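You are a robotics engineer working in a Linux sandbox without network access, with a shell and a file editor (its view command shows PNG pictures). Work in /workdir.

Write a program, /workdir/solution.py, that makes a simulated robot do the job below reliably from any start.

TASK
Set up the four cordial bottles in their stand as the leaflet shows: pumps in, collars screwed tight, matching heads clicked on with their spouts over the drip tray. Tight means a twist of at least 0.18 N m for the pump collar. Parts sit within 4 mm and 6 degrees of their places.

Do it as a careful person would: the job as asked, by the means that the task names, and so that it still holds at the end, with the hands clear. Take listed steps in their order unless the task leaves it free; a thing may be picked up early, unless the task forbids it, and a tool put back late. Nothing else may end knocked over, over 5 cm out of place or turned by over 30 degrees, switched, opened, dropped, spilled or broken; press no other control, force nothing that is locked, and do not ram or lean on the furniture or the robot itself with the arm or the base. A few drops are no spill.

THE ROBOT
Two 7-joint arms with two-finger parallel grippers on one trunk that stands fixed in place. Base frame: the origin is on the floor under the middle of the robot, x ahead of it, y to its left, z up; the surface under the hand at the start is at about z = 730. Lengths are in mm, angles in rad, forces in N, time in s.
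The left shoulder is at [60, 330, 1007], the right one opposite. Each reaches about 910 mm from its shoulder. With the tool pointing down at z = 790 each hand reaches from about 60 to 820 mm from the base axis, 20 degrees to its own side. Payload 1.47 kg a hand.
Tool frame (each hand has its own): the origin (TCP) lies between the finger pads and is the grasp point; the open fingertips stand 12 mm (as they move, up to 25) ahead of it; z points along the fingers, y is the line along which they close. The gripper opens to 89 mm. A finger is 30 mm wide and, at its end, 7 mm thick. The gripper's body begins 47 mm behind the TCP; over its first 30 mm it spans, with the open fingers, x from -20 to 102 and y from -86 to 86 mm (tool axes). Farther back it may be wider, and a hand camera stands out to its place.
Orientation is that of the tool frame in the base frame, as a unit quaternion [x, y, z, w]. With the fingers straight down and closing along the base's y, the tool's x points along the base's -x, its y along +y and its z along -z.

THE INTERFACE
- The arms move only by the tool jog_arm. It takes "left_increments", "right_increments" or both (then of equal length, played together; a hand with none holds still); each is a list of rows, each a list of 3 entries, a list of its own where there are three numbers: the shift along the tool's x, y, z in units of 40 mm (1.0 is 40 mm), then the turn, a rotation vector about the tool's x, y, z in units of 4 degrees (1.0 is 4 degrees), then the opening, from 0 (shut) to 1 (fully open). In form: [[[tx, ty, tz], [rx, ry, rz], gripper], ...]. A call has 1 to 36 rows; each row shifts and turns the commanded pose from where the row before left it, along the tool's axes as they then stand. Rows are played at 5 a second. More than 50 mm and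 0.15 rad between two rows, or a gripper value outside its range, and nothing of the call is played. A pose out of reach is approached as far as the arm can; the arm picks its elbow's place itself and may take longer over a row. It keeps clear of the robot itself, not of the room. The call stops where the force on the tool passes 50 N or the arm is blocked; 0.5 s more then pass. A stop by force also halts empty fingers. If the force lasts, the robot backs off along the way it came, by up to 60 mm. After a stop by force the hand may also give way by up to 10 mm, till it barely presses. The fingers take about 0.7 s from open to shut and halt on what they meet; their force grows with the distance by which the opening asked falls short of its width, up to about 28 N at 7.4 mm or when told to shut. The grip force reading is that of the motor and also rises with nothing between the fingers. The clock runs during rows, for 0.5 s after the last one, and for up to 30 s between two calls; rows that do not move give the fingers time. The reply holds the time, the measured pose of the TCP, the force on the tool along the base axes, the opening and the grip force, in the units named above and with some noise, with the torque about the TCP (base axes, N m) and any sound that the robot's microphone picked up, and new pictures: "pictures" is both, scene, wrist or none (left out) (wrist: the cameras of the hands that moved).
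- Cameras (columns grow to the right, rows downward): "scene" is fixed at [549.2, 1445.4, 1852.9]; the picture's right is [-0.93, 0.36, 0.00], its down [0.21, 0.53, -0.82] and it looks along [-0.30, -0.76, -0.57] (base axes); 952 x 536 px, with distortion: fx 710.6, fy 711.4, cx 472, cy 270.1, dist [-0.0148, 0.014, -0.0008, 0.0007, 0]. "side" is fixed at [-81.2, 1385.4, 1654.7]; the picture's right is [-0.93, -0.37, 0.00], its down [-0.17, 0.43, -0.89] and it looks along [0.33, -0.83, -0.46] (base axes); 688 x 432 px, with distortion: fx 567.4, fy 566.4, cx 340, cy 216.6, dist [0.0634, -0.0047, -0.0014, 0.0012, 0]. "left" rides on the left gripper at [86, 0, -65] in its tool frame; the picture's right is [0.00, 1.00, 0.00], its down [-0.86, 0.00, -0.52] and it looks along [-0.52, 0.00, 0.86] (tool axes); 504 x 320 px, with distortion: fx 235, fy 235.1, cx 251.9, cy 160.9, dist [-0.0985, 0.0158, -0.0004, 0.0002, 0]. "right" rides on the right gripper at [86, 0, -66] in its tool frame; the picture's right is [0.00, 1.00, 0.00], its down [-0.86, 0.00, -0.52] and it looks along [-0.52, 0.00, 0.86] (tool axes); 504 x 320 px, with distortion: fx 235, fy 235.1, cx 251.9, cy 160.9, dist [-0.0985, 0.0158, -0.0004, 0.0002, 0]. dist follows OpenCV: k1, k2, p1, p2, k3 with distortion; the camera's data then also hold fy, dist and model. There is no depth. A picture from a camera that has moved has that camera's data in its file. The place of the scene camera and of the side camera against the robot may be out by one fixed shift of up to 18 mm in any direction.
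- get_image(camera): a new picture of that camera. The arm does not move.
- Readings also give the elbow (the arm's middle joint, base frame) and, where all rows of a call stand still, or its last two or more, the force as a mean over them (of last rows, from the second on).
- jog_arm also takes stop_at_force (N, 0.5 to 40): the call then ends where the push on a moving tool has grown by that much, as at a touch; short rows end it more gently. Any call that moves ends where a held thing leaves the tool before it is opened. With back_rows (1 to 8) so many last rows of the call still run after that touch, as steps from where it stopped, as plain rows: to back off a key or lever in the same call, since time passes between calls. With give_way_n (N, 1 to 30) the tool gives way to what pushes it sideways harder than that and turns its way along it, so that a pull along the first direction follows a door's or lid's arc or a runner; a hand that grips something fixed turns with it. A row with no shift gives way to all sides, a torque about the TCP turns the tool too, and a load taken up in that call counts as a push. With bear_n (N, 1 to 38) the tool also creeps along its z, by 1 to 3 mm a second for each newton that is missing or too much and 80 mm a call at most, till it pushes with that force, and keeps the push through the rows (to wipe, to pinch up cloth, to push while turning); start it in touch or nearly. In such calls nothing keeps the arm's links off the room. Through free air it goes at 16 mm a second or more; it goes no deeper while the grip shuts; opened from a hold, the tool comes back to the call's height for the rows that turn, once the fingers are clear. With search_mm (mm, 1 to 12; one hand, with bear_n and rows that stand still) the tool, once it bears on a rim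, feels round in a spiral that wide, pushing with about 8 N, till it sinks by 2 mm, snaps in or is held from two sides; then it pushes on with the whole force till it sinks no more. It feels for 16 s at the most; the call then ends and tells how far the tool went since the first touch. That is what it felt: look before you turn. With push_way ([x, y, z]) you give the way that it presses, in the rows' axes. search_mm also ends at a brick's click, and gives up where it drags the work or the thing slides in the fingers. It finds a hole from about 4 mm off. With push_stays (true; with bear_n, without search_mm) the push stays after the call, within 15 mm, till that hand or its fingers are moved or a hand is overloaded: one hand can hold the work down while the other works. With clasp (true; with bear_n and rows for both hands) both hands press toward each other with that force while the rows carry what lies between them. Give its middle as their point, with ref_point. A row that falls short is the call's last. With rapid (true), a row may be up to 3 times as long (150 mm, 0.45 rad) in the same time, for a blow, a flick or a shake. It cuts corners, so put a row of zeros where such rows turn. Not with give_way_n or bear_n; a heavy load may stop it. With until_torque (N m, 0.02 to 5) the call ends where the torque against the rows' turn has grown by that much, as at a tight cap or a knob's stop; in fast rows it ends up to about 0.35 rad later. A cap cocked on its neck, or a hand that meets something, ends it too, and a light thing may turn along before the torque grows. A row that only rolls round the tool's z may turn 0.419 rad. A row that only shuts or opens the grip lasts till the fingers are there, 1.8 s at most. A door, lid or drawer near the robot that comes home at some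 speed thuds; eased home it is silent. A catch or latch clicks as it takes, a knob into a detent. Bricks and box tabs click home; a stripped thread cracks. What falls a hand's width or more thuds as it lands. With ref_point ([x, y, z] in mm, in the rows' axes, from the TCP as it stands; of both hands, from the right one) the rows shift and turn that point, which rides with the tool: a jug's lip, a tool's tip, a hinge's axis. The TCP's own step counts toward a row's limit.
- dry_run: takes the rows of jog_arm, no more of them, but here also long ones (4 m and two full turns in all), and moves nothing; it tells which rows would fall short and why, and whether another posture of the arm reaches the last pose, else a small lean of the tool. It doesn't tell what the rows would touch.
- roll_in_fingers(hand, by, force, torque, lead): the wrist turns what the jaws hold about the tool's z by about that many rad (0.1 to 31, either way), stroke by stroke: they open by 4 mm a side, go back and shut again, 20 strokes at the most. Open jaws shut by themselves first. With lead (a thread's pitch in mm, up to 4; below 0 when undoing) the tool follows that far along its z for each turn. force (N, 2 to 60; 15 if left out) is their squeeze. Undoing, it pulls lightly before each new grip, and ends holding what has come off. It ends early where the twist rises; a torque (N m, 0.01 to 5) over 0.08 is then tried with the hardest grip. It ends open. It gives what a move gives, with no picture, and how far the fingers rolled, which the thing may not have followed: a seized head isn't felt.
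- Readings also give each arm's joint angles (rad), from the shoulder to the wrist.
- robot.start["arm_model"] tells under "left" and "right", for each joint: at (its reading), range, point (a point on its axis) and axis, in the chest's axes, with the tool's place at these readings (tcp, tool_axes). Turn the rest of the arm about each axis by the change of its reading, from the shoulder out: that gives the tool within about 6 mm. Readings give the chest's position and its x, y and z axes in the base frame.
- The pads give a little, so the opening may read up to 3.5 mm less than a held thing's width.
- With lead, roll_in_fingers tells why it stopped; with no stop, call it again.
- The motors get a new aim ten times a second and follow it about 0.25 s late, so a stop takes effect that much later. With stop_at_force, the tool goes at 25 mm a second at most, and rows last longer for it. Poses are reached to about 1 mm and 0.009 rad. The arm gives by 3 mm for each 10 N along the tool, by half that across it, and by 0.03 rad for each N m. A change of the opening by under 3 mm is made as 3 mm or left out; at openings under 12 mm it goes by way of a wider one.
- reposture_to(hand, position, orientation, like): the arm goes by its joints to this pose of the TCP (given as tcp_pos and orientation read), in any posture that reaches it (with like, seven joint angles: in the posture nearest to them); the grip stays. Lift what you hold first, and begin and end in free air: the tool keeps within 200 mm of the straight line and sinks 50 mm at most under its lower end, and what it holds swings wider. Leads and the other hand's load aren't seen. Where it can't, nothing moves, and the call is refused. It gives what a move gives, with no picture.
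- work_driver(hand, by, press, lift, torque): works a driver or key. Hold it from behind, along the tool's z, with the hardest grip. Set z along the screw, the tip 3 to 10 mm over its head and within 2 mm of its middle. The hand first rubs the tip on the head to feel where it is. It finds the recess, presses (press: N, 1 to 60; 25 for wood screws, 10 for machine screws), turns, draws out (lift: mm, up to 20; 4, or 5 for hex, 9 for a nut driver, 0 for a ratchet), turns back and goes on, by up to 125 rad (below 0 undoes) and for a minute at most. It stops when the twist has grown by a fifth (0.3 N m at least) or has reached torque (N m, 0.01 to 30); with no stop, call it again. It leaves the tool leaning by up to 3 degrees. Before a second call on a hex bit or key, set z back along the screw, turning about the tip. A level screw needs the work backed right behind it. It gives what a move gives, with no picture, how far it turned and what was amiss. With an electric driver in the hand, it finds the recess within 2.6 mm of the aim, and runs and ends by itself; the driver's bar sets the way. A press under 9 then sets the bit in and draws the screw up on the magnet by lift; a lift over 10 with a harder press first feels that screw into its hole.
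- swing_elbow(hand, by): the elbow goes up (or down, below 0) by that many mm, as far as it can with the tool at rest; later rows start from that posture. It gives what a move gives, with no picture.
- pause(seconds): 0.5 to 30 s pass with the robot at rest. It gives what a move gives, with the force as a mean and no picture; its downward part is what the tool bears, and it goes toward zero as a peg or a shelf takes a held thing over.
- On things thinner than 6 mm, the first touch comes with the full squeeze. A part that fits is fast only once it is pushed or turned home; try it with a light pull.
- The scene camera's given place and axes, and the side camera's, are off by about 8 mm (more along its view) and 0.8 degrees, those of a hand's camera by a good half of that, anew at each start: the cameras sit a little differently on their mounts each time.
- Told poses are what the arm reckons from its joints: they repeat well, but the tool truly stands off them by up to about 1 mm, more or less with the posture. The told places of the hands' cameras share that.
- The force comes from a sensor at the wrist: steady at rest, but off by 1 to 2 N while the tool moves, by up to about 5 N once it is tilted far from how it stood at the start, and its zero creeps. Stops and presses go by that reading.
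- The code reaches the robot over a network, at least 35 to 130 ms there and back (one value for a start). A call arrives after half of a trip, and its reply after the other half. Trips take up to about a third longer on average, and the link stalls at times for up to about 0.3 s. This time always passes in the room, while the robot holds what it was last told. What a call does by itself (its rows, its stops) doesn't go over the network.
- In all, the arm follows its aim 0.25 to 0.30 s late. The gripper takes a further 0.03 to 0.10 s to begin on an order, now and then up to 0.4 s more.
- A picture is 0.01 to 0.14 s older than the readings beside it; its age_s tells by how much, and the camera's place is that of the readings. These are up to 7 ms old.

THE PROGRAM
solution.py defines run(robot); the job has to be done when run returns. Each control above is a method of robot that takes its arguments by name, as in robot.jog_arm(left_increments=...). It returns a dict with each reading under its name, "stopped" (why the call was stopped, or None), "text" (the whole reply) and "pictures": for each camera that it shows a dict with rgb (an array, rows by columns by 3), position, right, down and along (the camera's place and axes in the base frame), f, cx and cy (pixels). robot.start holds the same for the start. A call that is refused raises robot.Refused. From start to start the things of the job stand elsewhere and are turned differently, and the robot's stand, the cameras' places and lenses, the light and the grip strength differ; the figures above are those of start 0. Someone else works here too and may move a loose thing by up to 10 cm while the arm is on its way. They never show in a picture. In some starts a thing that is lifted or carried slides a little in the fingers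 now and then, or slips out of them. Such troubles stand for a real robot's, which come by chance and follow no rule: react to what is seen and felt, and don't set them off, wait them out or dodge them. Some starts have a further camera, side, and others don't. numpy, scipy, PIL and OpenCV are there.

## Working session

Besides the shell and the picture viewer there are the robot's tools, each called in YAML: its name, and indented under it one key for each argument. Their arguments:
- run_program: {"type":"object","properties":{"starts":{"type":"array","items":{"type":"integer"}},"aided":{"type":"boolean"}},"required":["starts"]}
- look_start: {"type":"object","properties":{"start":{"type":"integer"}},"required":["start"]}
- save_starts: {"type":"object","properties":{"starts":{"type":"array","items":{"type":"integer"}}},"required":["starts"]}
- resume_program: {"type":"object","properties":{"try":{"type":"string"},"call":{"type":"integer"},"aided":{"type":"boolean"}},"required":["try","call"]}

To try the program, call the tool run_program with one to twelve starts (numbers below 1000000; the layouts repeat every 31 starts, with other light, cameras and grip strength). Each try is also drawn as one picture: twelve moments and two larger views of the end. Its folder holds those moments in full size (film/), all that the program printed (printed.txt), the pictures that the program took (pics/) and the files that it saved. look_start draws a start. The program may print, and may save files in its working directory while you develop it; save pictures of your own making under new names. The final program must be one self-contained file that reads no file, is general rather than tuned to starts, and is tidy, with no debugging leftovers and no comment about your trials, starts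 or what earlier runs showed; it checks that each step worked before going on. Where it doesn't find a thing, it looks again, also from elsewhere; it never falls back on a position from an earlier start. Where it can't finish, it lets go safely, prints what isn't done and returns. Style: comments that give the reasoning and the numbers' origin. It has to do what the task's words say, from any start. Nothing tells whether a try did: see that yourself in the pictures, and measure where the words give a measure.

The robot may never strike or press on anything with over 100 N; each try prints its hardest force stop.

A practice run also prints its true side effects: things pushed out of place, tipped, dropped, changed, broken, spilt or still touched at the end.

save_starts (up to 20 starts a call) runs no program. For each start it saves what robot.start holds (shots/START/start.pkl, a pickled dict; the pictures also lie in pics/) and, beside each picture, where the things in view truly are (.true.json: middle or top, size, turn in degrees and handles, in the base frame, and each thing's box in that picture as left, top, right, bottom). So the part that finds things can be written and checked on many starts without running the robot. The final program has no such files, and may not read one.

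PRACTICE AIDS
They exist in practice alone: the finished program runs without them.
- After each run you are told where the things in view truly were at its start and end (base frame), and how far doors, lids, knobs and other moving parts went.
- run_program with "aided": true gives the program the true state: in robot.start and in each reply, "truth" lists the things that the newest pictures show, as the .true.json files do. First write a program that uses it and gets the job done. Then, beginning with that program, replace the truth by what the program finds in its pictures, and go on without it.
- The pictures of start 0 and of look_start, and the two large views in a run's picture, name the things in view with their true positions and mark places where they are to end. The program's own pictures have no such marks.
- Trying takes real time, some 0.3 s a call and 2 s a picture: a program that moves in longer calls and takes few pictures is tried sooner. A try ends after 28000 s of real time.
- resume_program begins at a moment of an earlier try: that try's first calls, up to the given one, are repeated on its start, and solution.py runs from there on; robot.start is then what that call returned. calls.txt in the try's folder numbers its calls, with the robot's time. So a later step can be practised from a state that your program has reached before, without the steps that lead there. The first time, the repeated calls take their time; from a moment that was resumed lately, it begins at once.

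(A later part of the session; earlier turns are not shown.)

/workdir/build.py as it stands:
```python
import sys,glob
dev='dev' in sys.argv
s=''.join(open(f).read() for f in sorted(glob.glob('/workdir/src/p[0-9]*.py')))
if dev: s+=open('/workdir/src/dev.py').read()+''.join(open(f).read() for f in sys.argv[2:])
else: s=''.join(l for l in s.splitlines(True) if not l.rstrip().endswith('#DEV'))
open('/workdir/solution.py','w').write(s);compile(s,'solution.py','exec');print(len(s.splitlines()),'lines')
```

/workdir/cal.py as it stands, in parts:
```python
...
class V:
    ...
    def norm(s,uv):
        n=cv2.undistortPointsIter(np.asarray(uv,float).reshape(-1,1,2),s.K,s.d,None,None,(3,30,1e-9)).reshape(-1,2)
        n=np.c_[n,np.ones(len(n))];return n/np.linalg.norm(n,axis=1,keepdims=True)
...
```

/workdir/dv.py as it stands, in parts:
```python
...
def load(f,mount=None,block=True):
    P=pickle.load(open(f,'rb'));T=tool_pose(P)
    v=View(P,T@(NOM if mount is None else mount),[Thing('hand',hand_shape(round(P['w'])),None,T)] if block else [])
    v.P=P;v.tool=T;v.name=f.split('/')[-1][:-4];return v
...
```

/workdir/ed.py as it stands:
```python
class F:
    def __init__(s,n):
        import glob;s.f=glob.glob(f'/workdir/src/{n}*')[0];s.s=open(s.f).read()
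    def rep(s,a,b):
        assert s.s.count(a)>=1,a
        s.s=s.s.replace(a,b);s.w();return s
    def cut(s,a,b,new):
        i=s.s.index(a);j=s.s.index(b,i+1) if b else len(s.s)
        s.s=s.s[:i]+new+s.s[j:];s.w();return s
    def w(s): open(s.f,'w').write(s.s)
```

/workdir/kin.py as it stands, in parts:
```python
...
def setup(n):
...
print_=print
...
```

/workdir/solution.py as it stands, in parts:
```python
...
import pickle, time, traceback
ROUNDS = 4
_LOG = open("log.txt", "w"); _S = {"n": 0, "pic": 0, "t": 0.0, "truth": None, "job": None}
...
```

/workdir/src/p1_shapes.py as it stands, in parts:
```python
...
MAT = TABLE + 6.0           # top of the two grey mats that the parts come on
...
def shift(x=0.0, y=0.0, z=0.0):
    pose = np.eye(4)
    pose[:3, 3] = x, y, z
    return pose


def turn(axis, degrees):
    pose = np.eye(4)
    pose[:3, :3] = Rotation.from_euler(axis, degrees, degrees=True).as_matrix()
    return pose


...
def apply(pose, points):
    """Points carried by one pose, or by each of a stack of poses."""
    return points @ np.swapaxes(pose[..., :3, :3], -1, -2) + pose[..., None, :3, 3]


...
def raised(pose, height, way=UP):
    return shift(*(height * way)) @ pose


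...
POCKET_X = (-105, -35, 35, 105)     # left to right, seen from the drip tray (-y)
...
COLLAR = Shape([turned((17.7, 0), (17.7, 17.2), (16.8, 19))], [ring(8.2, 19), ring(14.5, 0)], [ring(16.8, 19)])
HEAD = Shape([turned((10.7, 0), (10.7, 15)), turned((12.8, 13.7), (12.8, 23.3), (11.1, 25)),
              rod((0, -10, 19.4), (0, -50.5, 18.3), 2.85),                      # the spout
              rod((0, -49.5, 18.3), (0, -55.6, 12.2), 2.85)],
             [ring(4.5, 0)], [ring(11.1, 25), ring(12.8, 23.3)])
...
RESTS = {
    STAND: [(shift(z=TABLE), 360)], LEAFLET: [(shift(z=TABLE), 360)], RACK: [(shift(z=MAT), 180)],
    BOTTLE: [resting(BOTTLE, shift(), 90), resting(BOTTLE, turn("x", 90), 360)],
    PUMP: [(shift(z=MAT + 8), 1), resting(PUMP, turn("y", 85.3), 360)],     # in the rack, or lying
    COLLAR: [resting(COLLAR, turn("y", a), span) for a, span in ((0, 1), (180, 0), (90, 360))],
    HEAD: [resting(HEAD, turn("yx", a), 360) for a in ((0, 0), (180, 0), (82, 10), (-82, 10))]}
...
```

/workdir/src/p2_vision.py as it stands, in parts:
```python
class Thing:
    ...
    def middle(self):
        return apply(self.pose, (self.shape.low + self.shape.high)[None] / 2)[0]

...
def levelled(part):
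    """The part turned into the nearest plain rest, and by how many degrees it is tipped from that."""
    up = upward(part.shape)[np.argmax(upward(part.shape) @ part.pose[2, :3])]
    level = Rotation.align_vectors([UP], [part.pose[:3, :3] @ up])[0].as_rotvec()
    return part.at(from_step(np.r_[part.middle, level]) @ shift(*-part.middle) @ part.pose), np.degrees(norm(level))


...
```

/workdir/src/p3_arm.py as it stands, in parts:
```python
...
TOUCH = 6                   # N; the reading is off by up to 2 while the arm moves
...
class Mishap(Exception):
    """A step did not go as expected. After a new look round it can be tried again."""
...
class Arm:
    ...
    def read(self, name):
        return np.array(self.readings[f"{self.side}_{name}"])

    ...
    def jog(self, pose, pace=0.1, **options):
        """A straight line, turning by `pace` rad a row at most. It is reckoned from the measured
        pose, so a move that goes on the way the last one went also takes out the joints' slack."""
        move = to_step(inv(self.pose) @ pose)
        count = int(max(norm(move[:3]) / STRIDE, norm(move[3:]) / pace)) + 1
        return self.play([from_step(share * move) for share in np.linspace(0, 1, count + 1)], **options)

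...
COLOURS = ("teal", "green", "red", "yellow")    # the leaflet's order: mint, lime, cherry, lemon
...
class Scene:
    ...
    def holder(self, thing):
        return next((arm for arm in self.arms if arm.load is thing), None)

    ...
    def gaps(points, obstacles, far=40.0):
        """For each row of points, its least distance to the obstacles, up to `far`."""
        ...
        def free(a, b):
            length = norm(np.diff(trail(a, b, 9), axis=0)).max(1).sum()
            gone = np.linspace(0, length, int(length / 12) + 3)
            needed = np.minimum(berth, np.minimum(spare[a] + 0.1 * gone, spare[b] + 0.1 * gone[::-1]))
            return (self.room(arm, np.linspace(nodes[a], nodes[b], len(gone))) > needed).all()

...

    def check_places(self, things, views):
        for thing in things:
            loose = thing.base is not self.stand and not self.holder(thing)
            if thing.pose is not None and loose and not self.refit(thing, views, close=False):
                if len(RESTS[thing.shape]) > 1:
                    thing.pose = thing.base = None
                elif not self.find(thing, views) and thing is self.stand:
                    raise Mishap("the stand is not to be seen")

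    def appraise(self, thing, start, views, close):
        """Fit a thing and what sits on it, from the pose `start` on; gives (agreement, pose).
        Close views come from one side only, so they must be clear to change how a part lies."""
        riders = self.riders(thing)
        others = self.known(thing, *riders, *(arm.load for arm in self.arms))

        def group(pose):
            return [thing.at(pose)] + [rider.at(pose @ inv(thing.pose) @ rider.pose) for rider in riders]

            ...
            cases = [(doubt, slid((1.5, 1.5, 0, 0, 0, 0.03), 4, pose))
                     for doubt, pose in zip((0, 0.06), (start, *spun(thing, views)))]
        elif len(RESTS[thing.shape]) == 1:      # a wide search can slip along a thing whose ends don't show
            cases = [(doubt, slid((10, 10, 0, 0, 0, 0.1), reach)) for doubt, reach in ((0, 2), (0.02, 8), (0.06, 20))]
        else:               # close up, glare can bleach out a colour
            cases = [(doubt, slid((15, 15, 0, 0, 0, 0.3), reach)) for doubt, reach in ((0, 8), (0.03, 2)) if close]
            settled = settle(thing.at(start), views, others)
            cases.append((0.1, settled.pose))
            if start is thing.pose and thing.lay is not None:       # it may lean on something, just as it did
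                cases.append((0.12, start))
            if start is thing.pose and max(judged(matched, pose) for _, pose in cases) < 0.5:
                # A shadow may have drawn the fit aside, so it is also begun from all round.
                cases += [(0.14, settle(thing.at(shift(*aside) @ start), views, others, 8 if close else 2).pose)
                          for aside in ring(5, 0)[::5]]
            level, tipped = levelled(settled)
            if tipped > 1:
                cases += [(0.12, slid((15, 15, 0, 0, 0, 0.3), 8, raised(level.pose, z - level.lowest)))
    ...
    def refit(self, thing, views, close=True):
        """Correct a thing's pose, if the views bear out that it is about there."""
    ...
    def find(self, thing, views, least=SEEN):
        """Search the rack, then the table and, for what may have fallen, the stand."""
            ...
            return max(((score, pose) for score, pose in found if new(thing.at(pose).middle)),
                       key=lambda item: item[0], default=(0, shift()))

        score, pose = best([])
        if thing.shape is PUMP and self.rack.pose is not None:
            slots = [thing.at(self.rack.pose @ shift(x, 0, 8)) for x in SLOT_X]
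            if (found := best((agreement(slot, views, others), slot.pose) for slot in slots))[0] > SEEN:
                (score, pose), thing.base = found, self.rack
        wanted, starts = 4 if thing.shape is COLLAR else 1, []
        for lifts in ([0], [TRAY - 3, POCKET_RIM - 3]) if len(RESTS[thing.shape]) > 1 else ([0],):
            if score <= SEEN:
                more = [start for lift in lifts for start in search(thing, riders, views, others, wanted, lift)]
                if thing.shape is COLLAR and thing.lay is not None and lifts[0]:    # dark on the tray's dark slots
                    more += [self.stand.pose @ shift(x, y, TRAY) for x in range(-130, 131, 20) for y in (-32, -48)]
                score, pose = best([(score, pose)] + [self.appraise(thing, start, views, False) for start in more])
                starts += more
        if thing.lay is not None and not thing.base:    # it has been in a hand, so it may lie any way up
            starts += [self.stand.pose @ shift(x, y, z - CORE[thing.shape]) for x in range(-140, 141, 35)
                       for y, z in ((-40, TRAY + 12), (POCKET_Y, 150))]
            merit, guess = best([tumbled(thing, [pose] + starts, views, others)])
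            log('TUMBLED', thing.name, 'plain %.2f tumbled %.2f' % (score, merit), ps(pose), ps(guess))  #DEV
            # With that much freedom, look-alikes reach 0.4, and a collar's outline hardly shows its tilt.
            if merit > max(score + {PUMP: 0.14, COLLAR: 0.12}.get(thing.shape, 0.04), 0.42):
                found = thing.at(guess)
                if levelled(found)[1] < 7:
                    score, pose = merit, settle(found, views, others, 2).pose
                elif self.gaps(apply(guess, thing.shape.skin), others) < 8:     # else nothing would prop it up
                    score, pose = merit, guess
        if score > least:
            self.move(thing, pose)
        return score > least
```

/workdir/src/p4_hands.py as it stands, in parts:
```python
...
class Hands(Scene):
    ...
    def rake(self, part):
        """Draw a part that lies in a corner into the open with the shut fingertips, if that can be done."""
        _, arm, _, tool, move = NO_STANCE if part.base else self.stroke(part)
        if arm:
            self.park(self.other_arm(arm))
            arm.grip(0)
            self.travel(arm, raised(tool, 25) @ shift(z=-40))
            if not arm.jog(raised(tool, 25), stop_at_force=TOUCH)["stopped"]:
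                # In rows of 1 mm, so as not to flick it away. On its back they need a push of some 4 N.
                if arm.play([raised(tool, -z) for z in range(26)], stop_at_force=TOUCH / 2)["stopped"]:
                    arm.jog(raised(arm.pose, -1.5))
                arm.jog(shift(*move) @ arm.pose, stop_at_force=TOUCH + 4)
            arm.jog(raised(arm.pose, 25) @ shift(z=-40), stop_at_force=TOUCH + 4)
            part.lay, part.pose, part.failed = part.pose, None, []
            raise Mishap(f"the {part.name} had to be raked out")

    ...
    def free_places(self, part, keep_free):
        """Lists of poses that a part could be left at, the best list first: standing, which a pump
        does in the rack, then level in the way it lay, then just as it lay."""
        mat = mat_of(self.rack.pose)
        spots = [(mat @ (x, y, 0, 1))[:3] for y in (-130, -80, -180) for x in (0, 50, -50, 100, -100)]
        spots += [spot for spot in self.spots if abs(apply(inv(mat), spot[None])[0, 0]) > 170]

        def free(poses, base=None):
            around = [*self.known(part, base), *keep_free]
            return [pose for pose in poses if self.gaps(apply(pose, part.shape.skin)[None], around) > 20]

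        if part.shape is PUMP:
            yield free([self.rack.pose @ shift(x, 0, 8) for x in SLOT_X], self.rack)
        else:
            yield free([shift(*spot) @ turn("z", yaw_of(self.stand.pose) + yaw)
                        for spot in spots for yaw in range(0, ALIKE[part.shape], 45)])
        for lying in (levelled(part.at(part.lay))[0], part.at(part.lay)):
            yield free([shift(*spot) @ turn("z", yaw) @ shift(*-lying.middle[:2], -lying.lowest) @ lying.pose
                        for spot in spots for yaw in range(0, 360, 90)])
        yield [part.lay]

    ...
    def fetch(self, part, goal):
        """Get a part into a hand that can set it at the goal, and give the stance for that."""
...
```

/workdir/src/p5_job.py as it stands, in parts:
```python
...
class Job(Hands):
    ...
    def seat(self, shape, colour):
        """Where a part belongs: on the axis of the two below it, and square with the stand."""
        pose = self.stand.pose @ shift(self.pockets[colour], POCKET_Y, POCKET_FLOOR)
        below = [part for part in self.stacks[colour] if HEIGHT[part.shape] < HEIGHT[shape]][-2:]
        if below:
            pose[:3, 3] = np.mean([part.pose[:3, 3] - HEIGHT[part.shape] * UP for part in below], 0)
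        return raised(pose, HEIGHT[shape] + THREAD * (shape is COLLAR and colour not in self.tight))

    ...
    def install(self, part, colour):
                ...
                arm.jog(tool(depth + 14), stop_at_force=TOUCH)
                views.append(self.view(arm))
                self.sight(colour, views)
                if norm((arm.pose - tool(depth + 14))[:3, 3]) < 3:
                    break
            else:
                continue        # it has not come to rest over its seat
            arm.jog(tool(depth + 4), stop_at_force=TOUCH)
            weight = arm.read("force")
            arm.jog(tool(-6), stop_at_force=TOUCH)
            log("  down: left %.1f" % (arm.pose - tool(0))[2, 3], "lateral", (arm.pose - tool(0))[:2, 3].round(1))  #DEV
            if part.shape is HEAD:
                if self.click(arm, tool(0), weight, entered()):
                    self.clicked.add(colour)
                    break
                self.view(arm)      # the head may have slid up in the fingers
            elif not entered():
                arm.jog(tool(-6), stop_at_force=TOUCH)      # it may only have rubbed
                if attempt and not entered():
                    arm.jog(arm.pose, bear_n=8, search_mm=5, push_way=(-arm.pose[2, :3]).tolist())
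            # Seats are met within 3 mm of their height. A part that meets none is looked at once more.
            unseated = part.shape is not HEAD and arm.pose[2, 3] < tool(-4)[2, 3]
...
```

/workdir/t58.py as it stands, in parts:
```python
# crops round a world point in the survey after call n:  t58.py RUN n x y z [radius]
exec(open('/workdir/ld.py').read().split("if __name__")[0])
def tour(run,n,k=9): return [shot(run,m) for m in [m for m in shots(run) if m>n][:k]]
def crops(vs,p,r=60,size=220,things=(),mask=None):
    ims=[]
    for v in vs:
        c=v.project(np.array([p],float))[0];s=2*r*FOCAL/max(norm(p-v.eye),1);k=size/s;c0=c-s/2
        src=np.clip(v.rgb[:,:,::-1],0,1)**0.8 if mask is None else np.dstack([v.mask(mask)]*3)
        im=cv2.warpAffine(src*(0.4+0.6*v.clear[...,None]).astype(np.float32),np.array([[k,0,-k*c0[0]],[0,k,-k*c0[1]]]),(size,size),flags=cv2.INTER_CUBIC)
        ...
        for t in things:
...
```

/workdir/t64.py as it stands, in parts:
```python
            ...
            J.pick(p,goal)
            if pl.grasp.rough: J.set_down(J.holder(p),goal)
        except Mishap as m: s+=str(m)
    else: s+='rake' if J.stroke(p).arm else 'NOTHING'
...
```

```bash
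cd /workdir; grep -v "stock\|confirm#" runs/055_start313/log.txt | awk '/TAKE/{f=1} f' | cut -c1-230 | head -110
```

```text
[27 1718s] TAKE green head right cost 144.1 grasp 123.5 foot 0 tool (573.8 -46.5 809.2 y-171.2 t60.1) way [0. 0. 1.]
[28 1749s]      . r jog_  (400.0 -419.8 1069.8 y15.0 t12.0) w 21.6 F [ 0.  -0.6  0.6] T [ 0.09 -0.02 -0.02] 
[29 1751s]      . r repo  (521.0 -289.8 1007.2 y81.7 t13.3) w 21.6 F [-0.1 -0.8  0.8] T [0.12 0.02 0.03] 
[30 1753s]      . r repo  (557.1 -157.3 989.1 y136.0 t37.0) w 21.6 F [-0.1 -0.9  0.6] T [0.12 0.06 0.08] 
[31 1755s]      . r repo  (521.3 -75.5 1003.8 y-170.8 t60.0) w 21.6 F [ 0.1 -0.6  0.5] T [0.07 0.11 0.11] 
[32 1756s]      . r repo  (521.5 -74.8 934.2 y-171.2 t60.1) w 21.6 F [ 0.1 -0.7  0.7] T [0.05 0.14 0.12] 
[33 1757s]      . r repo  (574.0 -46.6 873.2 y-171.2 t59.9) w 21.6 F [ 0.1 -0.7  0.3] T [0.07 0.1  0.12] 
[34 1758s]      . r jog_  (573.7 -46.6 874.0 y-171.0 t60.0) w 21.6 F [ 0.1 -0.8  0.5] T [0.07 0.12 0.13] 
[34 1758s]   refit#20 green head (594.7 -52.7 763.6 y22.3 t82.5) d [-0.  -0.4 -0. ] agr 0.54 ERR [ 0.2 -0.9  0.5] tilt 83
[35 1760s]      . r jog_ {'stop_at_force': 6} (573.7 -46.8 837.9 y-170.2 t60.0) w 21.6 F [-0.1 -0.7  0.7] T [0.05 0.13 0.11] 
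[36 1761s]      . r jog_  (573.8 -47.1 837.7 y-170.2 t60.0) w 21.6 F [-0.1 -0.7  0.6] T [0.05 0.12 0.1 ] 
[36 1761s]   refit#21 green head (594.8 -52.0 763.6 y25.2 t82.5) d [-0.3  0.5 -0. ] agr 0.51 ERR [-0.1 -0.3  0.5] tilt 84
[37 1764s]      . r jog_ {'stop_at_force': 6} (573.3 -47.3 808.3 y-167.6 t60.1) w 21.6 F [ 0.  -0.7  0.7] T [0.06 0.14 0.11] 
[38 1765s]      . r jog_  (573.4 -47.4 808.4 y-167.5 t60.1) w 6.0 F [ 0.1 -0.8  0.8] T [0.04 0.12 0.1 ] 
[39 1766s]      . r jog_  (573.2 -47.7 873.8 y-167.5 t60.0) w 6.0 F [-0.1 -0.9  0.6] T [0.07 0.11 0.12] 
[40 1767s]      . r jog_  (573.4 -47.5 873.5 y-167.6 t60.1) w 6.0 F [-0.1 -0.8  0.3] T [0.07 0.08 0.1 ] 
[40 1767s]   hold#22 green head change [-0.6 -0.0 0.0 | 0.0 -0.0 0.1] vs nominal [-0.7 -0.0 0.8 | -0.0 -0.1 0.1] agr 0.23 ERR [ 0.3 -0.2  0.6] tilt 86
[40 1767s] SET_DOWN 
[41 1799s]      . r jog_  (520.8 -76.8 933.5 y-167.6 t60.1) w 6.0 F [ 0.  -0.7  0.5] T [0.06 0.11 0.1 ] 
[42 1800s]      . r repo  (521.2 -76.6 933.4 y-167.6 t60.1) w 6.0 F [ 0.  -0.8  0.3] T [0.07 0.1  0.1 ] 
[43 1801s]      . r jog_  (520.0 -76.4 1003.5 y-167.5 t60.0) w 6.0 F [-0.3 -0.6  0.4] T [0.07 0.07 0.08] 
[44 1802s]      . r repo  (520.9 -76.5 1003.6 y-167.5 t60.1) w 6.0 F [-0.2 -0.6  0.4] T [0.06 0.1  0.08] 
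[45 1804s]      . r jog_  (482.9 -29.3 883.4 y174.7 t29.0) w 6.0 F [-0.2 -0.7  0.6] T [0.1  0.02 0.04] 
[46 1805s]      . r repo  (483.8 -29.6 885.1 y174.7 t29.0) w 6.0 F [-0.4 -0.6  0.5] T [0.09 0.   0.04] 
[47 1808s]      . r jog_  (476.7 -81.6 831.9 y150.6 t26.4) w 6.0 F [-0.4 -0.7  0.2] T [0.07 0.   0.03] 
[48 1808s]      . r repo  (476.1 -81.3 832.1 y150.1 t26.5) w 6.0 F [-0.3 -0.5  0.4] T [0.09 0.02 0.04] 
[49 1811s]      . r jog_  (516.2 -147.5 885.1 y102.7 t59.9) w 6.0 F [-0.4 -0.3  0.2] T [-0.01  0.08  0.06] 
[50 1812s]      . r repo  (516.7 -145.8 885.3 y102.9 t59.8) w 6.0 F [-0.3 -0.9  0.4] T [0.06 0.1  0.08] 
[51 1814s]      . r jog_  (477.9 -212.4 857.8 y102.3 t60.2) w 6.0 F [-0.4 -0.7  0.3] T [0.03 0.08 0.08] 
[52 1814s]      . r repo  (478.4 -211.5 857.7 y102.2 t60.3) w 6.0 F [-0.3 -0.7  0.2] T [0.02 0.09 0.07] 
[53 1815s]      . r jog_  (478.4 -211.6 857.7 y102.2 t60.3) w 6.0 F [-0.3 -0.7  0.3] T [0.03 0.1  0.06] 
[53 1815s]   hold#23 green head change [-0.1 -0.0 0.0 | 0.0 -0.0 -0.0] vs nominal [-0.8 -0.0 0.8 | -0.0 -0.1 0.0] agr 0.27 ERR [-0.1 -0.6 -0.2] tilt 86
[54 1817s]      . r jog_ {'stop_at_force': 6} (478.3 -210.2 837.0 y102.9 t59.8) w 6.0 F [-0.4 -0.9  0.6] T [0.09 0.1  0.09] 
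[55 1820s]      . r jog_ {'stop_at_force': 3.0} (478.4 -210.4 792.3 y102.9 t59.8) w 6.0 F [-0.4 -0.9  0.7] T [0.09 0.12 0.08] stopped in row 3 (right hand): the force on the tool changed by as much as was asked; the commanded pose
[56 1821s]      . r jog_  (478.5 -210.3 792.2 y102.3 t60.3) w 21.9 F [-0.5 -0.8  0.5] T [0.06 0.08 0.1 ] 
[57 1822s]      . r jog_  (478.2 -210.9 831.7 y102.4 t60.2) w 21.9 F [-0.3 -0.8  0.4] T [0.05 0.09 0.08] 
[57 1822s] MISHAP the green head may have toppled or rolled where it was set down
[58 1823s]      . r repo  (477.8 -210.9 961.9 y102.3 t60.2) w 21.9 F [-0.4 -0.8  0.6] T [0.08 0.1  0.09] 
[59 1825s]      . r repo  (442.6 -354.7 1004.1 y52.6 t37.0) w 21.9 F [-0.5 -0.7  0.4] T [ 0.08 -0.02  0.  ] 
[60 1826s]      . r repo  (399.7 -419.2 1070.3 y14.9 t12.1) w 21.9 F [-0.1 -0.8  0.5] T [ 0.13 -0.04 -0.02] 
[61 1833s]      . l repo  (399.8 119.8 1080.3 y0.0 t10.0) w 88.7 F [-0.5 -0.2 -0.6] T [ 0.02 -0.08  0.01] 
[62 1834s]      . l jog_  (399.9 119.8 1080.3 y0.0 t10.0) w 19.6 F [-0.7 -0.4 -0.6] T [ 0.05 -0.11  0.01] 
[63 1835s]      . l jog_  (399.9 119.8 1080.3 y0.0 t10.0) w 19.6 F [-0.5 -0.1 -0.5] T [ 0.   -0.08  0.02] 
[64 1841s]      . l repo  (499.8 230.2 1069.8 y-89.8 t0.3) w 19.6 F [-0.1 -0.1 -0.2] T [ 0.01 -0.03  0.01] 
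[65 1842s]      . l jog_  (499.8 230.1 1070.1 y-89.8 t0.3) w 49.6 F [-0.2 -0.3 -0.2] T [ 0.03 -0.06  0.03] 
[66 1843s]      . l jog_  (499.8 230.1 1070.1 y-89.8 t0.3) w 49.6 F [-0.1  0.  -0.2] T [-0.02 -0.05  0.01] 
[67 1847s]      . l repo  (479.7 200.3 1080.6 y90.1 t0.2) w 49.6 F [-0.2  0.2 -0.1] T [-0.06 -0.04  0.02] 
[68 1848s]      . l jog_  (479.7 200.3 1080.6 y90.1 t0.2) w 88.7 F [-0.2  0.5 -0.3] T [-0.09 -0.05  0.03] 
[69 1849s]      . l jog_  (479.7 200.3 1080.6 y90.1 t0.2) w 88.7 F [-0.1  0.2  0.1] T [-0.06 -0.04  0.02] 
[70 1854s]      . l repo  (399.4 420.6 1089.9 y-15.0 t9.7) w 88.7 F [-0.4 -0.2 -0.6] T [ 0.01 -0.07  0.02] 
[71 1855s]      . l jog_  (399.7 420.5 1089.9 y-15.0 t9.8) w 88.7 F [-0.6 -0.3 -0.5] T [ 0.02 -0.1   0.02] 
[72 1856s]      . l jog_  (399.6 420.5 1089.9 y-15.0 t9.8) w 88.7 F [-0.6 -0.1 -0.6] T [ 0.   -0.1   0.01] 
[73 1861s]      . r repo  (480.1 -129.8 1060.2 y-90.0 t0.1) w 21.9 F [-0.3 -1.1  0.6] T [ 0.17 -0.03 -0.01] 
[74 1862s]      . r jog_  (480.2 -129.9 1060.2 y-90.2 t0.1) w 18.9 F [-0.3 -1.   0.7] T [ 0.15 -0.04 -0.01] 
[75 1863s]      . r jog_  (480.2 -129.9 1060.1 y-90.2 t0.1) w 18.9 F [-0.3 -0.9  0.6] T [ 0.14 -0.03  0.  ] 
[76 1868s]      . r repo  (479.4 -180.0 1060.0 y90.0 t0.2) w 18.9 F [-0.3 -0.9  0.8] T [ 0.15 -0.04 -0.01] 
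[77 1869s]      . r jog_  (479.4 -179.9 1059.9 y90.1 t0.2) w 50.0 F [-0.2 -0.8  0.8] T [ 0.14 -0.03 -0.01] 
[78 1870s]      . r jog_  (479.4 -179.9 1059.9 y90.1 t0.2) w 50.0 F [-0.3 -0.9  0.8] T [ 0.15 -0.05 -0.01] 
[79 1872s]      . r repo  (480.3 -448.9 1049.8 y90.1 t0.3) w 50.0 F [-0.2 -0.8  0.8] T [ 0.13 -0.03 -0.01] 
[80 1874s]      . r jog_  (479.8 -449.9 1049.9 y90.1 t0.3) w 88.7 F [-0.3 -0.8  0.7] T [ 0.12 -0.04  0.  ] 
[81 1875s]      . r jog_  (479.8 -449.7 1049.9 y90.1 t0.3) w 88.7 F [-0.2 -0.8  0.8] T [ 0.13 -0.03  0.  ] 
[82 1877s]      . r repo  (540.1 -329.7 1049.7 y29.9 t9.8) w 88.7 F [-0.2 -0.7  0.8] T [ 0.11 -0.05 -0.02] 
[83 1878s]      . r jog_  (540.0 -330.1 1049.5 y29.9 t9.8) w 88.7 F [-0.1 -0.7  0.8] T [ 0.11 -0.04 -0.02] 
[84 1879s]      . r jog_  (540.0 -330.1 1049.6 y29.9 t9.8) w 88.7 F [-0.2 -0.9  0.8] T [ 0.14 -0.05 -0.03] 
[85 1880s]      . r repo  (399.4 -420.4 1069.7 y14.8 t11.9) w 88.7 F [-0.1 -0.8  0.4] T [ 0.13 -0.01 -0.03] 
[86 1881s]      . r jog_  (399.4 -420.4 1070.0 y14.9 t11.9) w 88.7 F [-0.1 -0.7  0.7] T [ 0.13 -0.03 -0.02] 
[87 1882s]      . r jog_  (399.5 -420.4 1069.9 y14.9 t11.9) w 88.7 F [-0.4 -0.8  0.7] T [ 0.14 -0.07 -0.02] 
[87 1882s]   refit#24 teal head (653.2 84.7 917.5 y-93.0 t0.0) d [ 0.1 -0.4 -0. ] agr 0.41 ERR [-0.3  0.9  1. ] tilt 0
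[87 1882s]   refit#25 collar (649.7 14.7 874.0 y-93.5 t0.0) d [0.1 0.5 0. ] agr 0.38 ERR [-0.3  0.7  0.5] tilt 0
[87 1882s]   refit#27 red head (645.1 -55.5 917.5 y-94.0 t0.0) d [-0.  -0.2 -0. ] agr 0.49 ERR [-0.3  0.   1. ] tilt 0
[87 1882s]   refit#28 yellow head (640.1 -125.7 917.5 y-94.2 t0.0) d [-0.1 -0.2 -0. ] agr 0.52 ERR far
[87 1882s] TUMBLED green head plain 0.39 tumbled 0.65 (471.9 -232.1 746.8 y73.6 t82.1) (472.1 -232.5 746.4 y-66.7 t82.8)
[87 1882s] INSTALL green head -> green cpu 177
[87 1882s] TAKE green head right cost 86.1 grasp 63.7 foot 0 tool (505.3 -219.2 768.0 y-158.8 t22.1) way [0. 0. 1.]
[88 1913s]      . r jog_  (399.4 -420.4 1069.9 y14.9 t11.9) w 41.1 F [-0.4 -0.9  0.6] T [ 0.15 -0.07 -0.02] 
[89 1917s]      . r repo  (505.7 -219.3 933.3 y-158.6 t22.1) w 41.1 F [-0.3 -0.9  0.5] T [ 0.15 -0.07 -0.04] 
[90 1919s]      . r repo  (505.2 -219.4 833.1 y-158.7 t22.0) w 41.1 F [-0.6 -0.9  0.7] T [ 0.14 -0.13 -0.03] 
[91 1920s]      . r jog_  (505.1 -219.4 833.2 y-158.7 t22.0) w 41.1 F [-0.6 -0.8  0.5] T [ 0.12 -0.11 -0.03] 
[91 1920s]   refit#29 green head (472.1 -233.0 746.8 y77.7 t82.1) d [1.2 0.6 0. ] agr 0.34 ERR [ 12.2 -18.6 -26.4] tilt 83
[92 1922s]      . r jog_ {'stop_at_force': 6} (504.5 -217.1 795.6 y-154.8 t22.4) w 41.1 F [-0.5 -1.   0.7] T [ 0.13 -0.08 -0.04] 
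[93 1923s]      . r jog_  (504.8 -217.1 796.0 y-154.6 t22.3) w 41.1 F [-0.5 -0.9  0.7] T [ 0.13 -0.1  -0.03] 
[93 1923s]   refit#30 green head (472.1 -233.0 746.8 y77.3 t82.1) d [-0.1 -0.1  0. ] agr 0.32 ERR [ 12.1 -18.7 -26.4] tilt 83
[94 1925s]      . r jog_ {'stop_at_force': 6} (504.4 -218.4 767.9 y-155.4 t22.0) w 41.1 F [-0.6 -1.   0.8] T [ 0.14 -0.13 -0.03] 
[95 1926s]      . r jog_  (504.4 -218.3 768.0 y-155.4 t22.0) w 25.7 F [-0.4 -1.   0.7] T [ 0.14 -0.1  -0.03] 
[96 1928s]      . r jog_  (504.7 -218.0 832.8 y-155.2 t22.2) w 25.7 F [-0.4 -1.   0.3] T [ 0.14 -0.09 -0.04] 
[97 1928s]      . r jog_  (504.5 -218.5 832.9 y-155.2 t22.0) w 25.7 F [-0.6 -1.   0.6] T [ 0.14 -0.11 -0.03] 
[97 1928s]   hold#31 green head change [0.2 -0.0 0.0 | -0.0 -0.0 -0.3] vs nominal [0.2 -0.0 0.3 | 0.0 -0.1 -0.3] agr 0.31 ERR [ 12.2 -18.  -26.3] tilt 83
[97 1928s] SET_DOWN 
[98 1936s]      . r jog_  (600.2 -392.6 986.2 y-179.3 t39.4) w 25.7 F [-0.6 -1.   0.9] T [0.15 0.06 0.1 ] 
[98 1936s] DRIFT [ 0.25 -0.   -0.26  0.   -0.01 -0.   -0.  ] off 0 j6 0.60
[99 1937s]      . r repo  (600.3 -392.5 986.2 y-179.9 t39.3) w 25.7 F [-0.5 -1.1  0.8] T [0.17 0.05 0.11] 
[100 1940s]      . r jog_  (515.8 -375.1 1059.2 y166.9 t59.9) w 25.7 F [-0.8 -1.   0.5] T [0.09 0.11 0.12] 
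[100 1940s] DRIFT [ 0.34 -0.03 -0.28  0.02  0.01  0.15 -0.09] off 1 j6 -0.05
[101 1941s]      . r repo  (516.9 -375.4 1060.1 y166.7 t60.0) w 25.7 F [-0.5 -1.   0.9] T [0.09 0.15 0.14] 
[102 1944s]      . r jog_  (538.2 -267.5 980.1 y159.6 t54.0) w 25.7 F [-0.6 -1.1  0.5] T [0.11 0.07 0.13] 
[103 1945s]      . r repo  (539.2 -268.0 982.7 y159.9 t53.7) w 25.7 F [-0.4 -1.   0.6] T [0.1  0.09 0.13] 
[104 1946s]      . r jog_  (559.3 -276.4 920.3 y148.9 t59.9) w 25.7 F [-0.4 -0.9  0.6] T [0.07 0.13 0.12] 
[105 1947s]      . r repo  (560.2 -276.6 921.2 y149.1 t59.7) w 25.7 F [-0.5 -0.9  0.8] T [0.07 0.14 0.11] 
[106 1950s]      . r jog_  (516.9 -376.7 839.4 y166.8 t60.2) w 25.7 F [-0.4 -1.   0.6] T [0.09 0.14 0.16] 
[107 1951s]      . r repo  (516.3 -374.7 840.0 y166.4 t60.2) w 25.7 F [-0.5 -1.1  0.7] T [0.1  0.14 0.15] 
[108 1952s]      . r jog_  (516.2 -374.8 839.9 y166.5 t60.2) w 25.7 F [-0.5 -0.9  0.7] T [0.08 0.14 0.14] 
[108 1952s]   hold#32 green head change [-0.0 -0.0 0.0 | -0.0 0.0 0.1] vs nominal [0.2 -0.1 0.3 | 0.0 -0.1 -0.2] agr 0.34 ERR [ 20.4 -27.9   0.3] tilt 1
[109 1954s]      . r jog_ {'stop_at_force': 6} (516.1 -375.2 818.1 y166.4 t60.2) w 25.7 F [-0.4 -0.9  0.6] T [0.09 0.15 0.14] 
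[110 1956s]      . r jog_ {'stop_at_force': 3.0} (517.3 -376.0 774.5 y166.4 t60.0) w 25.7 F [-0.3 -0.8  0.9] T [0.07 0.17 0.12] stopped in row 3 (right hand): the force on the tool changed by as much as was asked; the commanded po
[111 1957s]      . r jog_  (516.0 -375.7 774.2 y166.4 t60.0) w 41.1 F [-0.5 -0.8  0.8] T [0.08 0.14 0.13] 
[112 1958s]      . r jog_  (516.1 -375.4 814.2 y166.4 t60.0) w 41.1 F [-0.4 -1.1  0.6] T [0.1  0.12 0.15] 
[112 1958s] TAKE green head right cost 3.8 grasp 3.0 foot 0 tool (532.0 -381.1 773.4 y-93.5 t15.0) way [0. 0. 1.]
[113 1960s]      . r jog_  (516.1 -375.7 813.9 y166.4 t60.2) w 41.1 F [-0.3 -0.9  0.6] T [0.08 0.13 0.14] 
[114 1961s]      . r repo  (569.7 -396.7 791.0 y-165.9 t43.8) w 41.1 F [-0.6 -1.   0.7] T [0.12 0.07 0.11] 
[115 1963s]      . r repo  (594.7 -401.8 811.0 y-145.8 t27.8) w 41.1 F [-0.2 -0.8  0.7] T [0.11 0.05 0.06] 
```

```bash
cd /workdir && grep -v "stock\|confirm#" runs/055_start313/log.txt | awk '/^\[116 /{f=1} f' | grep -v " l repo\| l jog" | grep -n "TAKE\|MISHAP\|TUMBLED\|green head\|stopped\|STROKE\|INSTALL" | cut -c1-330; grep -B8 -A3 "50 N\|passed\|over 50\|limit" runs/055_start313/log.txt | grep -v stock | cut -c1-300 | head -40
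```

```text
5:[119 1968s]   refit#33 green head (532.5 -379.7 736.0 y-2.0 t0.0) d [ 1.  -0.9  0. ] agr 0.29 ERR [ 21.7 -28.2   0.5] tilt 0
8:[121 1971s]   refit#34 green head (532.5 -379.8 736.0 y-3.9 t0.0) d [-0.7 -0.1  0. ] agr 0.31 ERR [ 21.  -28.3   0.5] tilt 0
9:[122 1974s]      . r jog_ {'stop_at_force': 6} (532.4 -382.1 777.3 y-93.4 t14.8) w 41.7 F [-0.4 -0.7  1.9] T [ 0.13 -0.02  0.01] stopped in row 2 (right hand): the force on the tool changed by as much as was asked; the commanded pose now lies on the row's line, as far along as the tool got
11:[123 1975s] MISHAP the fingers met something on their way to the green head
33:[152 2037s] INSTALL green head -> green cpu 204
34:[152 2037s] TAKE green head right cost 6.1 grasp 5.0 foot 0 tool (537.0 -383.9 773.4 y80.0 t15.0) way [0. 0. 1.]
39:[156 2054s]   refit#39 green head (536.8 -381.8 736.0 y-15.0 t0.0) d [-2.5  0.2  0. ] agr 0.37 ERR [ 16.  -29.5   0.5] tilt 0
42:[158 2057s]   refit#40 green head (537.0 -381.8 736.0 y-15.6 t0.0) d [-0.1 -0.   0. ] agr 0.38 ERR [ 16.  -29.5   0.5] tilt 0
43:[159 2059s]      . r jog_ {'stop_at_force': 6} (535.6 -383.5 778.1 y74.6 t15.0) w 41.7 F [-1.2 -1.   2.5] T [ 0.15 -0.04  0.  ] stopped in row 2 (right hand): the force on the tool changed by as much as was asked; the commanded pose now lies on the row's line, as far along as the tool got
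45:[160 2061s] MISHAP the fingers met something on their way to the green head
67:[189 2121s] INSTALL green head -> green cpu 218
68:[189 2121s] TAKE green head right cost 8.6 grasp 3.0 foot 0 tool (539.9 -385.8 773.4 y-107.4 t15.0) way [0. 0. 1.]
73:[193 2143s]   refit#45 green head (540.5 -383.6 736.0 y-18.5 t0.0) d [-0.4  0.1  0. ] agr 0.28 ERR [ 13.4 -31.    0.5] tilt 0
76:[195 2146s]   refit#46 green head (540.6 -383.4 736.0 y-21.8 t0.0) d [-1.1  0.7  0. ] agr 0.29 ERR [ 12.3 -30.3   0.5] tilt 0
77:[196 2149s]      . r jog_ {'stop_at_force': 6} (539.0 -386.1 777.9 y-111.4 t14.9) w 42.0 F [-1.1 -0.9  2.3] T [ 0.15 -0.05  0.  ] stopped in row 2 (right hand): the force on the tool changed by as much as was asked; the commanded pose now lies on the row's line, as far along as the tool got
79:[197 2150s] MISHAP the fingers met something on their way to the green head
101:[226 2211s] STROKE green head (544.2 -385.6 736.0 y-27.3 t0.0) right cost 2 tool (548.3 -372.4 768.3 y-16.9 t20.0) way [-19. -62.   0.] cpu 234
106:[231 2234s]      . r jog_ {'stop_at_force': 3.0} (548.8 -371.9 781.3 y-16.8 t20.1) w 0.0 F [-0.7 -0.8  1.6] T [ 0.08 -0.07 -0.01] stopped in row 16 (right hand): the force on the tool changed by as much as was asked; the commanded pose now lies on the row's line, as far along as the tool got
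108:[233 2237s]      . r jog_ {'stop_at_force': 10} (543.2 -391.6 782.2 y-16.9 t19.9) w 0.0 F [ 0.7 -1.4  2.8] T [0.09 0.04 0.04] stops so far: 1, the hardest at 50 N | stopped in row 2 (right hand): the force on the tool passed its limit at 50 N (the readings are from after the stop); the commanded pose is now the measured one
110:[234 2240s] MISHAP the green head had to be raked out
[226 2211s] STROKE green head (544.2 -385.6 736.0 y-27.3 t0.0) right cost 2 tool (548.3 -372.4 768.3 y-16.9 t20.0) way [-19. -62.   0.] cpu 234
[227 2226s]      . r jog_  (399.7 -420.0 1069.9 y15.1 t11.9) w 0.0 F [-0.5 -0.7  1.2] T [ 0.11 -0.1  -0.01] 
[228 2227s]      . r repo  (543.6 -385.4 931.0 y-16.8 t19.9) w 0.0 F [-0.8 -1.   1.3] T [ 0.09 -0.09 -0.02] 
[229 2228s]      . r repo  (544.5 -385.8 830.7 y-16.8 t20.1) w 0.0 F [-0.7 -0.9  1. ] T [ 0.1  -0.07 -0.01] 
[230 2231s]      . r jog_ {'stop_at_force': 6} (547.5 -372.4 793.4 y-16.8 t20.1) w 0.0 F [-0.5 -0.8  1.4] T [ 0.07 -0.06  0.  ] 
[231 2234s]      . r jog_ {'stop_at_force': 3.0} (548.8 -371.9 781.3 y-16.8 t20.1) w 0.0 F [-0.7 -0.8  1.6] T [ 0.08 -0.07 -0.01] stopped in row 16 (right hand): the force on the tool changed by as much as was asked; the commanded pose now lies on the row's line, as far along as the tool got
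[232 2235s]      . r jog_  (548.5 -371.7 781.3 y-16.8 t20.0) w 0.0 F [-1.6 -0.5  5.7] T [ 0.06 -0.05 -0.02] 
[233 2237s]      . r jog_ {'stop_at_force': 10} (543.2 -391.6 782.2 y-16.9 t19.9) w 0.0 F [ 0.7 -1.4  2.8] T [0.09 0.04 0.04] stops so far: 1, the hardest at 50 N | stopped in row 2 (right hand): the force on the tool passed its limit at 50 N (the readings are from after the stop); the commanded pos
[234 2240s]      . r jog_ {'stop_at_force': 10} (538.8 -403.5 844.2 y-16.9 t20.0) w 0.0 F [-0.8 -0.9  1.3] T [ 0.1  -0.09 -0.01] stops so far: 1, the hardest at 50 N
[234 2240s] MISHAP the green head had to be raked out
[235 2241s]      . r repo  (538.3 -403.4 944.2 y-16.8 t20.0) w 0.0 F [-0.9 -0.9  1.2] T [ 0.11 -0.1  -0.02] stops so far: 1, the hardest at 50 N
[236 2243s]      . r repo  (400.0 -420.0 1070.2 y15.2 t11.7) w 0.0 F [-0.9 -0.8  1.3] T [ 0.12 -0.16  0.  ] stops so far: 1, the hardest at 50 N
[236 2243s] END cpu 234
```

```bash
cd /workdir && cat > e11.py <<'EOF'
from ed import F
f=F('p3')
f.rep('''                elif self.gaps(apply(guess, thing.shape.skin), others) < 8:     # else nothing would prop it up
                    score, pose = merit, guess
''','''                elif thing.shape is not COLLAR or self.gaps(apply(guess, COLLAR.skin), others) < 8:
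                    score, pose = merit, guess
''')
f.rep('''            # With that much freedom, look-alikes reach 0.4, and a collar's outline hardly shows its tilt.
''','''            # With that much freedom, look-alikes reach 0.4. A collar's outline hardly shows its
            # tilt, so that is only believed where something props it up.
''')
f.cut('''    def check_places(self, things, views):
        for thing in things:''','''    def appraise(''','''    def check_places(self, things, views):
        """A part that a grasp has failed on may lie otherwise than it seems, and is sought afresh."""
        for thing in things:
            if thing.pose is None or thing.base is self.stand or self.holder(thing):
                continue
            if len(RESTS[thing.shape]) == 1:
                if not (self.refit(thing, views, close=False) or self.find(thing, views)) and thing is self.stand:
                    raise Mishap("the stand is not to be seen")
            elif thing.failed or not self.refit(thing, views, close=False):
                thing.pose = thing.base = None

''')
f.rep("        if thing.lay is not None and not thing.base:    # it has been in a hand, so it may lie any way up\n",
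      "        if handled and not thing.base:      # then it may lie any way up\n")
f.rep("if thing.shape is COLLAR and thing.lay is not None and lifts[0]:    # dark","if thing.shape is COLLAR and handled and lifts[0]:      # dark")
f.rep('''        wanted, starts = 4 if thing.shape is COLLAR else 1, []
''','''        wanted, starts = 4 if thing.shape is COLLAR else 1, []
        handled = thing.lay is not None or len(thing.failed) > 1 and len(RESTS[thing.shape]) > 1
''')
f.rep("            if start is thing.pose and thing.lay is not None:       # it may lean","            if start is thing.pose and thing.lay is not None:       # it may lean")
f=F('p4')
f.rep('''                arm.jog(shift(*move) @ arm.pose, stop_at_force=TOUCH + 4)
''','''                weight = arm.read("force")
                for _ in range(7):      # a part that jams pushes the fingers up, which does not stop a level move
                    stopped = arm.jog(shift(*move / 7) @ arm.pose, stop_at_force=TOUCH + 4)["stopped"]
                    if stopped or norm(arm.read("force") - weight) > TOUCH + 4:
                        break
''')
f.rep('''        does in the rack, then level in the way it lay, then just as it lay."""''','''        does in the rack, then in another plain rest, then just as it lay."""''')
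f.cut('''        for lying in (levelled(''','''        yield [part.lay]''','''        for ways in ([rest for rest, _ in RESTS[part.shape][1:]], [part.lay]):
            yield free([shift(*spot) @ turn("z", yaw) @ shift(*-lying.middle[:2], -lying.lowest) @ lying.pose
                        for spot in spots for lying in map(part.at, ways) for yaw in range(0, 360, 60)])
''')
EOF
python3 e11.py && cat > t66.py <<'EOF'
# offline: a head balanced spout-up on the open mat, and the two tray cases
import sys;A=sys.argv[1:];sys.argv=sys.argv[:1]
exec(open('/workdir/kin.py').read().split("if __name__=='__main__':\n  for")[0])
C=pickle.load(open('cases.pkl','rb'));c=C[146]
for yaw in (0,70,150,250):
    OUT=[];J,R=setup(313%31);t0=time.process_time()
    for t,p in zip(J.things,c['poses']): t.pose=p
    p=J.things[c['i']];p.pose=shift(472,-232,746)@turn('z',yaw)@turn('x',-90)@turn('z',10);p.pose=raised(p.pose,MAT-p.lowest);p.base=None;J.pockets=dict(zip(COLOURS,POCKET_X))
    goal=J.seat(HEAD,'green')
    try: J.fetch(p,goal);s='held'
    except Mishap as m: s=str(m)
    print_(yaw,p.shape.low,OUT,s,'%.0fs'%(time.process_time()-t0),flush=True)
EOF
python3 bench.py q3 146 148 > /dev/null & python3 t66.py; wait; sed -i 's/if pl.grasp.rough: J.set_down(J.holder(p),goal)/if pl.grasp.rough: a=J.holder(p);h=a.hold;J.set_down(a,goal)/; s/except Mishap as m: s+=str(m)/except Mishap as m: s+=str(m)+" %.0f"%levelled(p.at(a.pose@h))[1]/' t64.py; python3 t64.py q3 146 148
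```

```text
0 [-12.7383645  -57.60555033   0.        ] ['gH:r27'] held 5s
70 [-12.7383645  -57.60555033   0.        ] ['gH:r27'] held 4s
150 [-12.7383645  -57.60555033   0.        ] ['gH:l27'] held 4s
250 [-12.7383645  -57.60555033   0.        ] ['gH:r26'] held 4s
146 053_start313 green head S[ 26 -27  57] t83: ROUGH w5.7 cost 144 the green head may have toppled or rolled where it was set down 83 ['gH:r144', 'set_down'] 64s
148 053_start313 green head S[ 26 -18  55] t80: ROUGH w25.0 cost 144 the green head may have toppled or rolled where it was set down 0 ['gH:l144', 'set_down', 'JOG out of reach (479.4 -221.9 941.0 y90.0 t12.8)'] 60s
```

```bash
cd /workdir && python3 build.py dev x_resume.py && sed -i 's/^ROUNDS = 4$/ROUNDS = 5/' solution.py
```

```text
2264 lines
```

resume_program:
  try: "051_start313"
  call: 809
  aided: true

```text
start 313: the program ran to its end; ended at 1973 s after 135 calls; force stops 0; side effects: none; picture: runs/056_start313/film.png
truly, at the start (base frame, mm): bottle stand middle [620.0, -19.0, 758.0], turned -94.0 degrees; cordial bottle middle [645.0, 342.0, 807.0], turned -93.0 degrees; pump middle [700.0, -237.0, 825.0], turned -90.0 degrees; cordial bottle middle [438.0, 314.0, 807.0], turned 59.0 degrees; pump middle [700.0, -299.0, 825.0], turned -90.0 degrees; cordial bottle middle [566.0, 209.0, 807.0], turned -128.0 degrees; pump middle [700.0, -361.0, 825.0], turned -90.0 degrees; cordial bottle middle [470.0, 224.0, 807.0], turned -120.0 degrees; pump middle [700.0, -423.0, 825.0], turned -90.0 degrees; pump collar middle [559.0, -218.0, 745.0], turned -90.0 degrees; pump head middle [648.0, -254.0, 748.0], turned 157.0 degrees; pump collar middle [454.0, -363.0, 745.0], turned -129.0 degrees; pump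 head middle [422.0, -511.0, 742.0], turned 65.0 degrees; pump collar middle [446.0, -180.0, 743.0], turned -125.0 degrees; pump head middle [533.0, -431.0, 748.0], turned -46.0 degrees; pump collar middle [732.0, -483.0, 743.0], turned -175.0 degrees
truly, at the end (base frame, mm): bottle stand middle [620.0, -19.0, 758.0], turned -94.0 degrees; cordial bottle middle [655.0, 84.0, 817.0], turned -95.0 degrees; pump middle [654.0, 84.0, 847.0], turned -63.0 degrees; cordial bottle middle [650.0, 14.0, 817.0], turned -5.0 degrees; cordial bottle middle [646.0, -56.0, 817.0], turned -95.0 degrees; pump middle [641.0, -126.0, 847.0], turned -50.0 degrees; cordial bottle middle [642.0, -126.0, 817.0], turned 176.0 degrees; pump middle [645.0, -56.0, 847.0], turned -67.0 degrees; pump collar middle [655.0, 84.0, 883.0], turned -69.0 degrees; pump head middle [632.0, 85.0, 929.0], turned -94.0 degrees; pump collar middle [646.0, -56.0, 883.0], turned -110.0 degrees; pump head middle [628.0, 16.0, 929.0], turned -94.0 degrees; pump collar middle [642.0, -126.0, 883.0], turned 152.0 degrees; pump head middle [623.0, -54.0, 929.0], turned -94.0 degrees; pump collar middle [650.0, 14.0, 883.0], turned -176.0 degrees; pump head middle [618.0, -125.0, 928.0], turned -93.0 degrees
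resumed: widths 88.4 88.7
Looking round again: the green head may have toppled or rolled where it was set down.
INSTALLED
left: []
```

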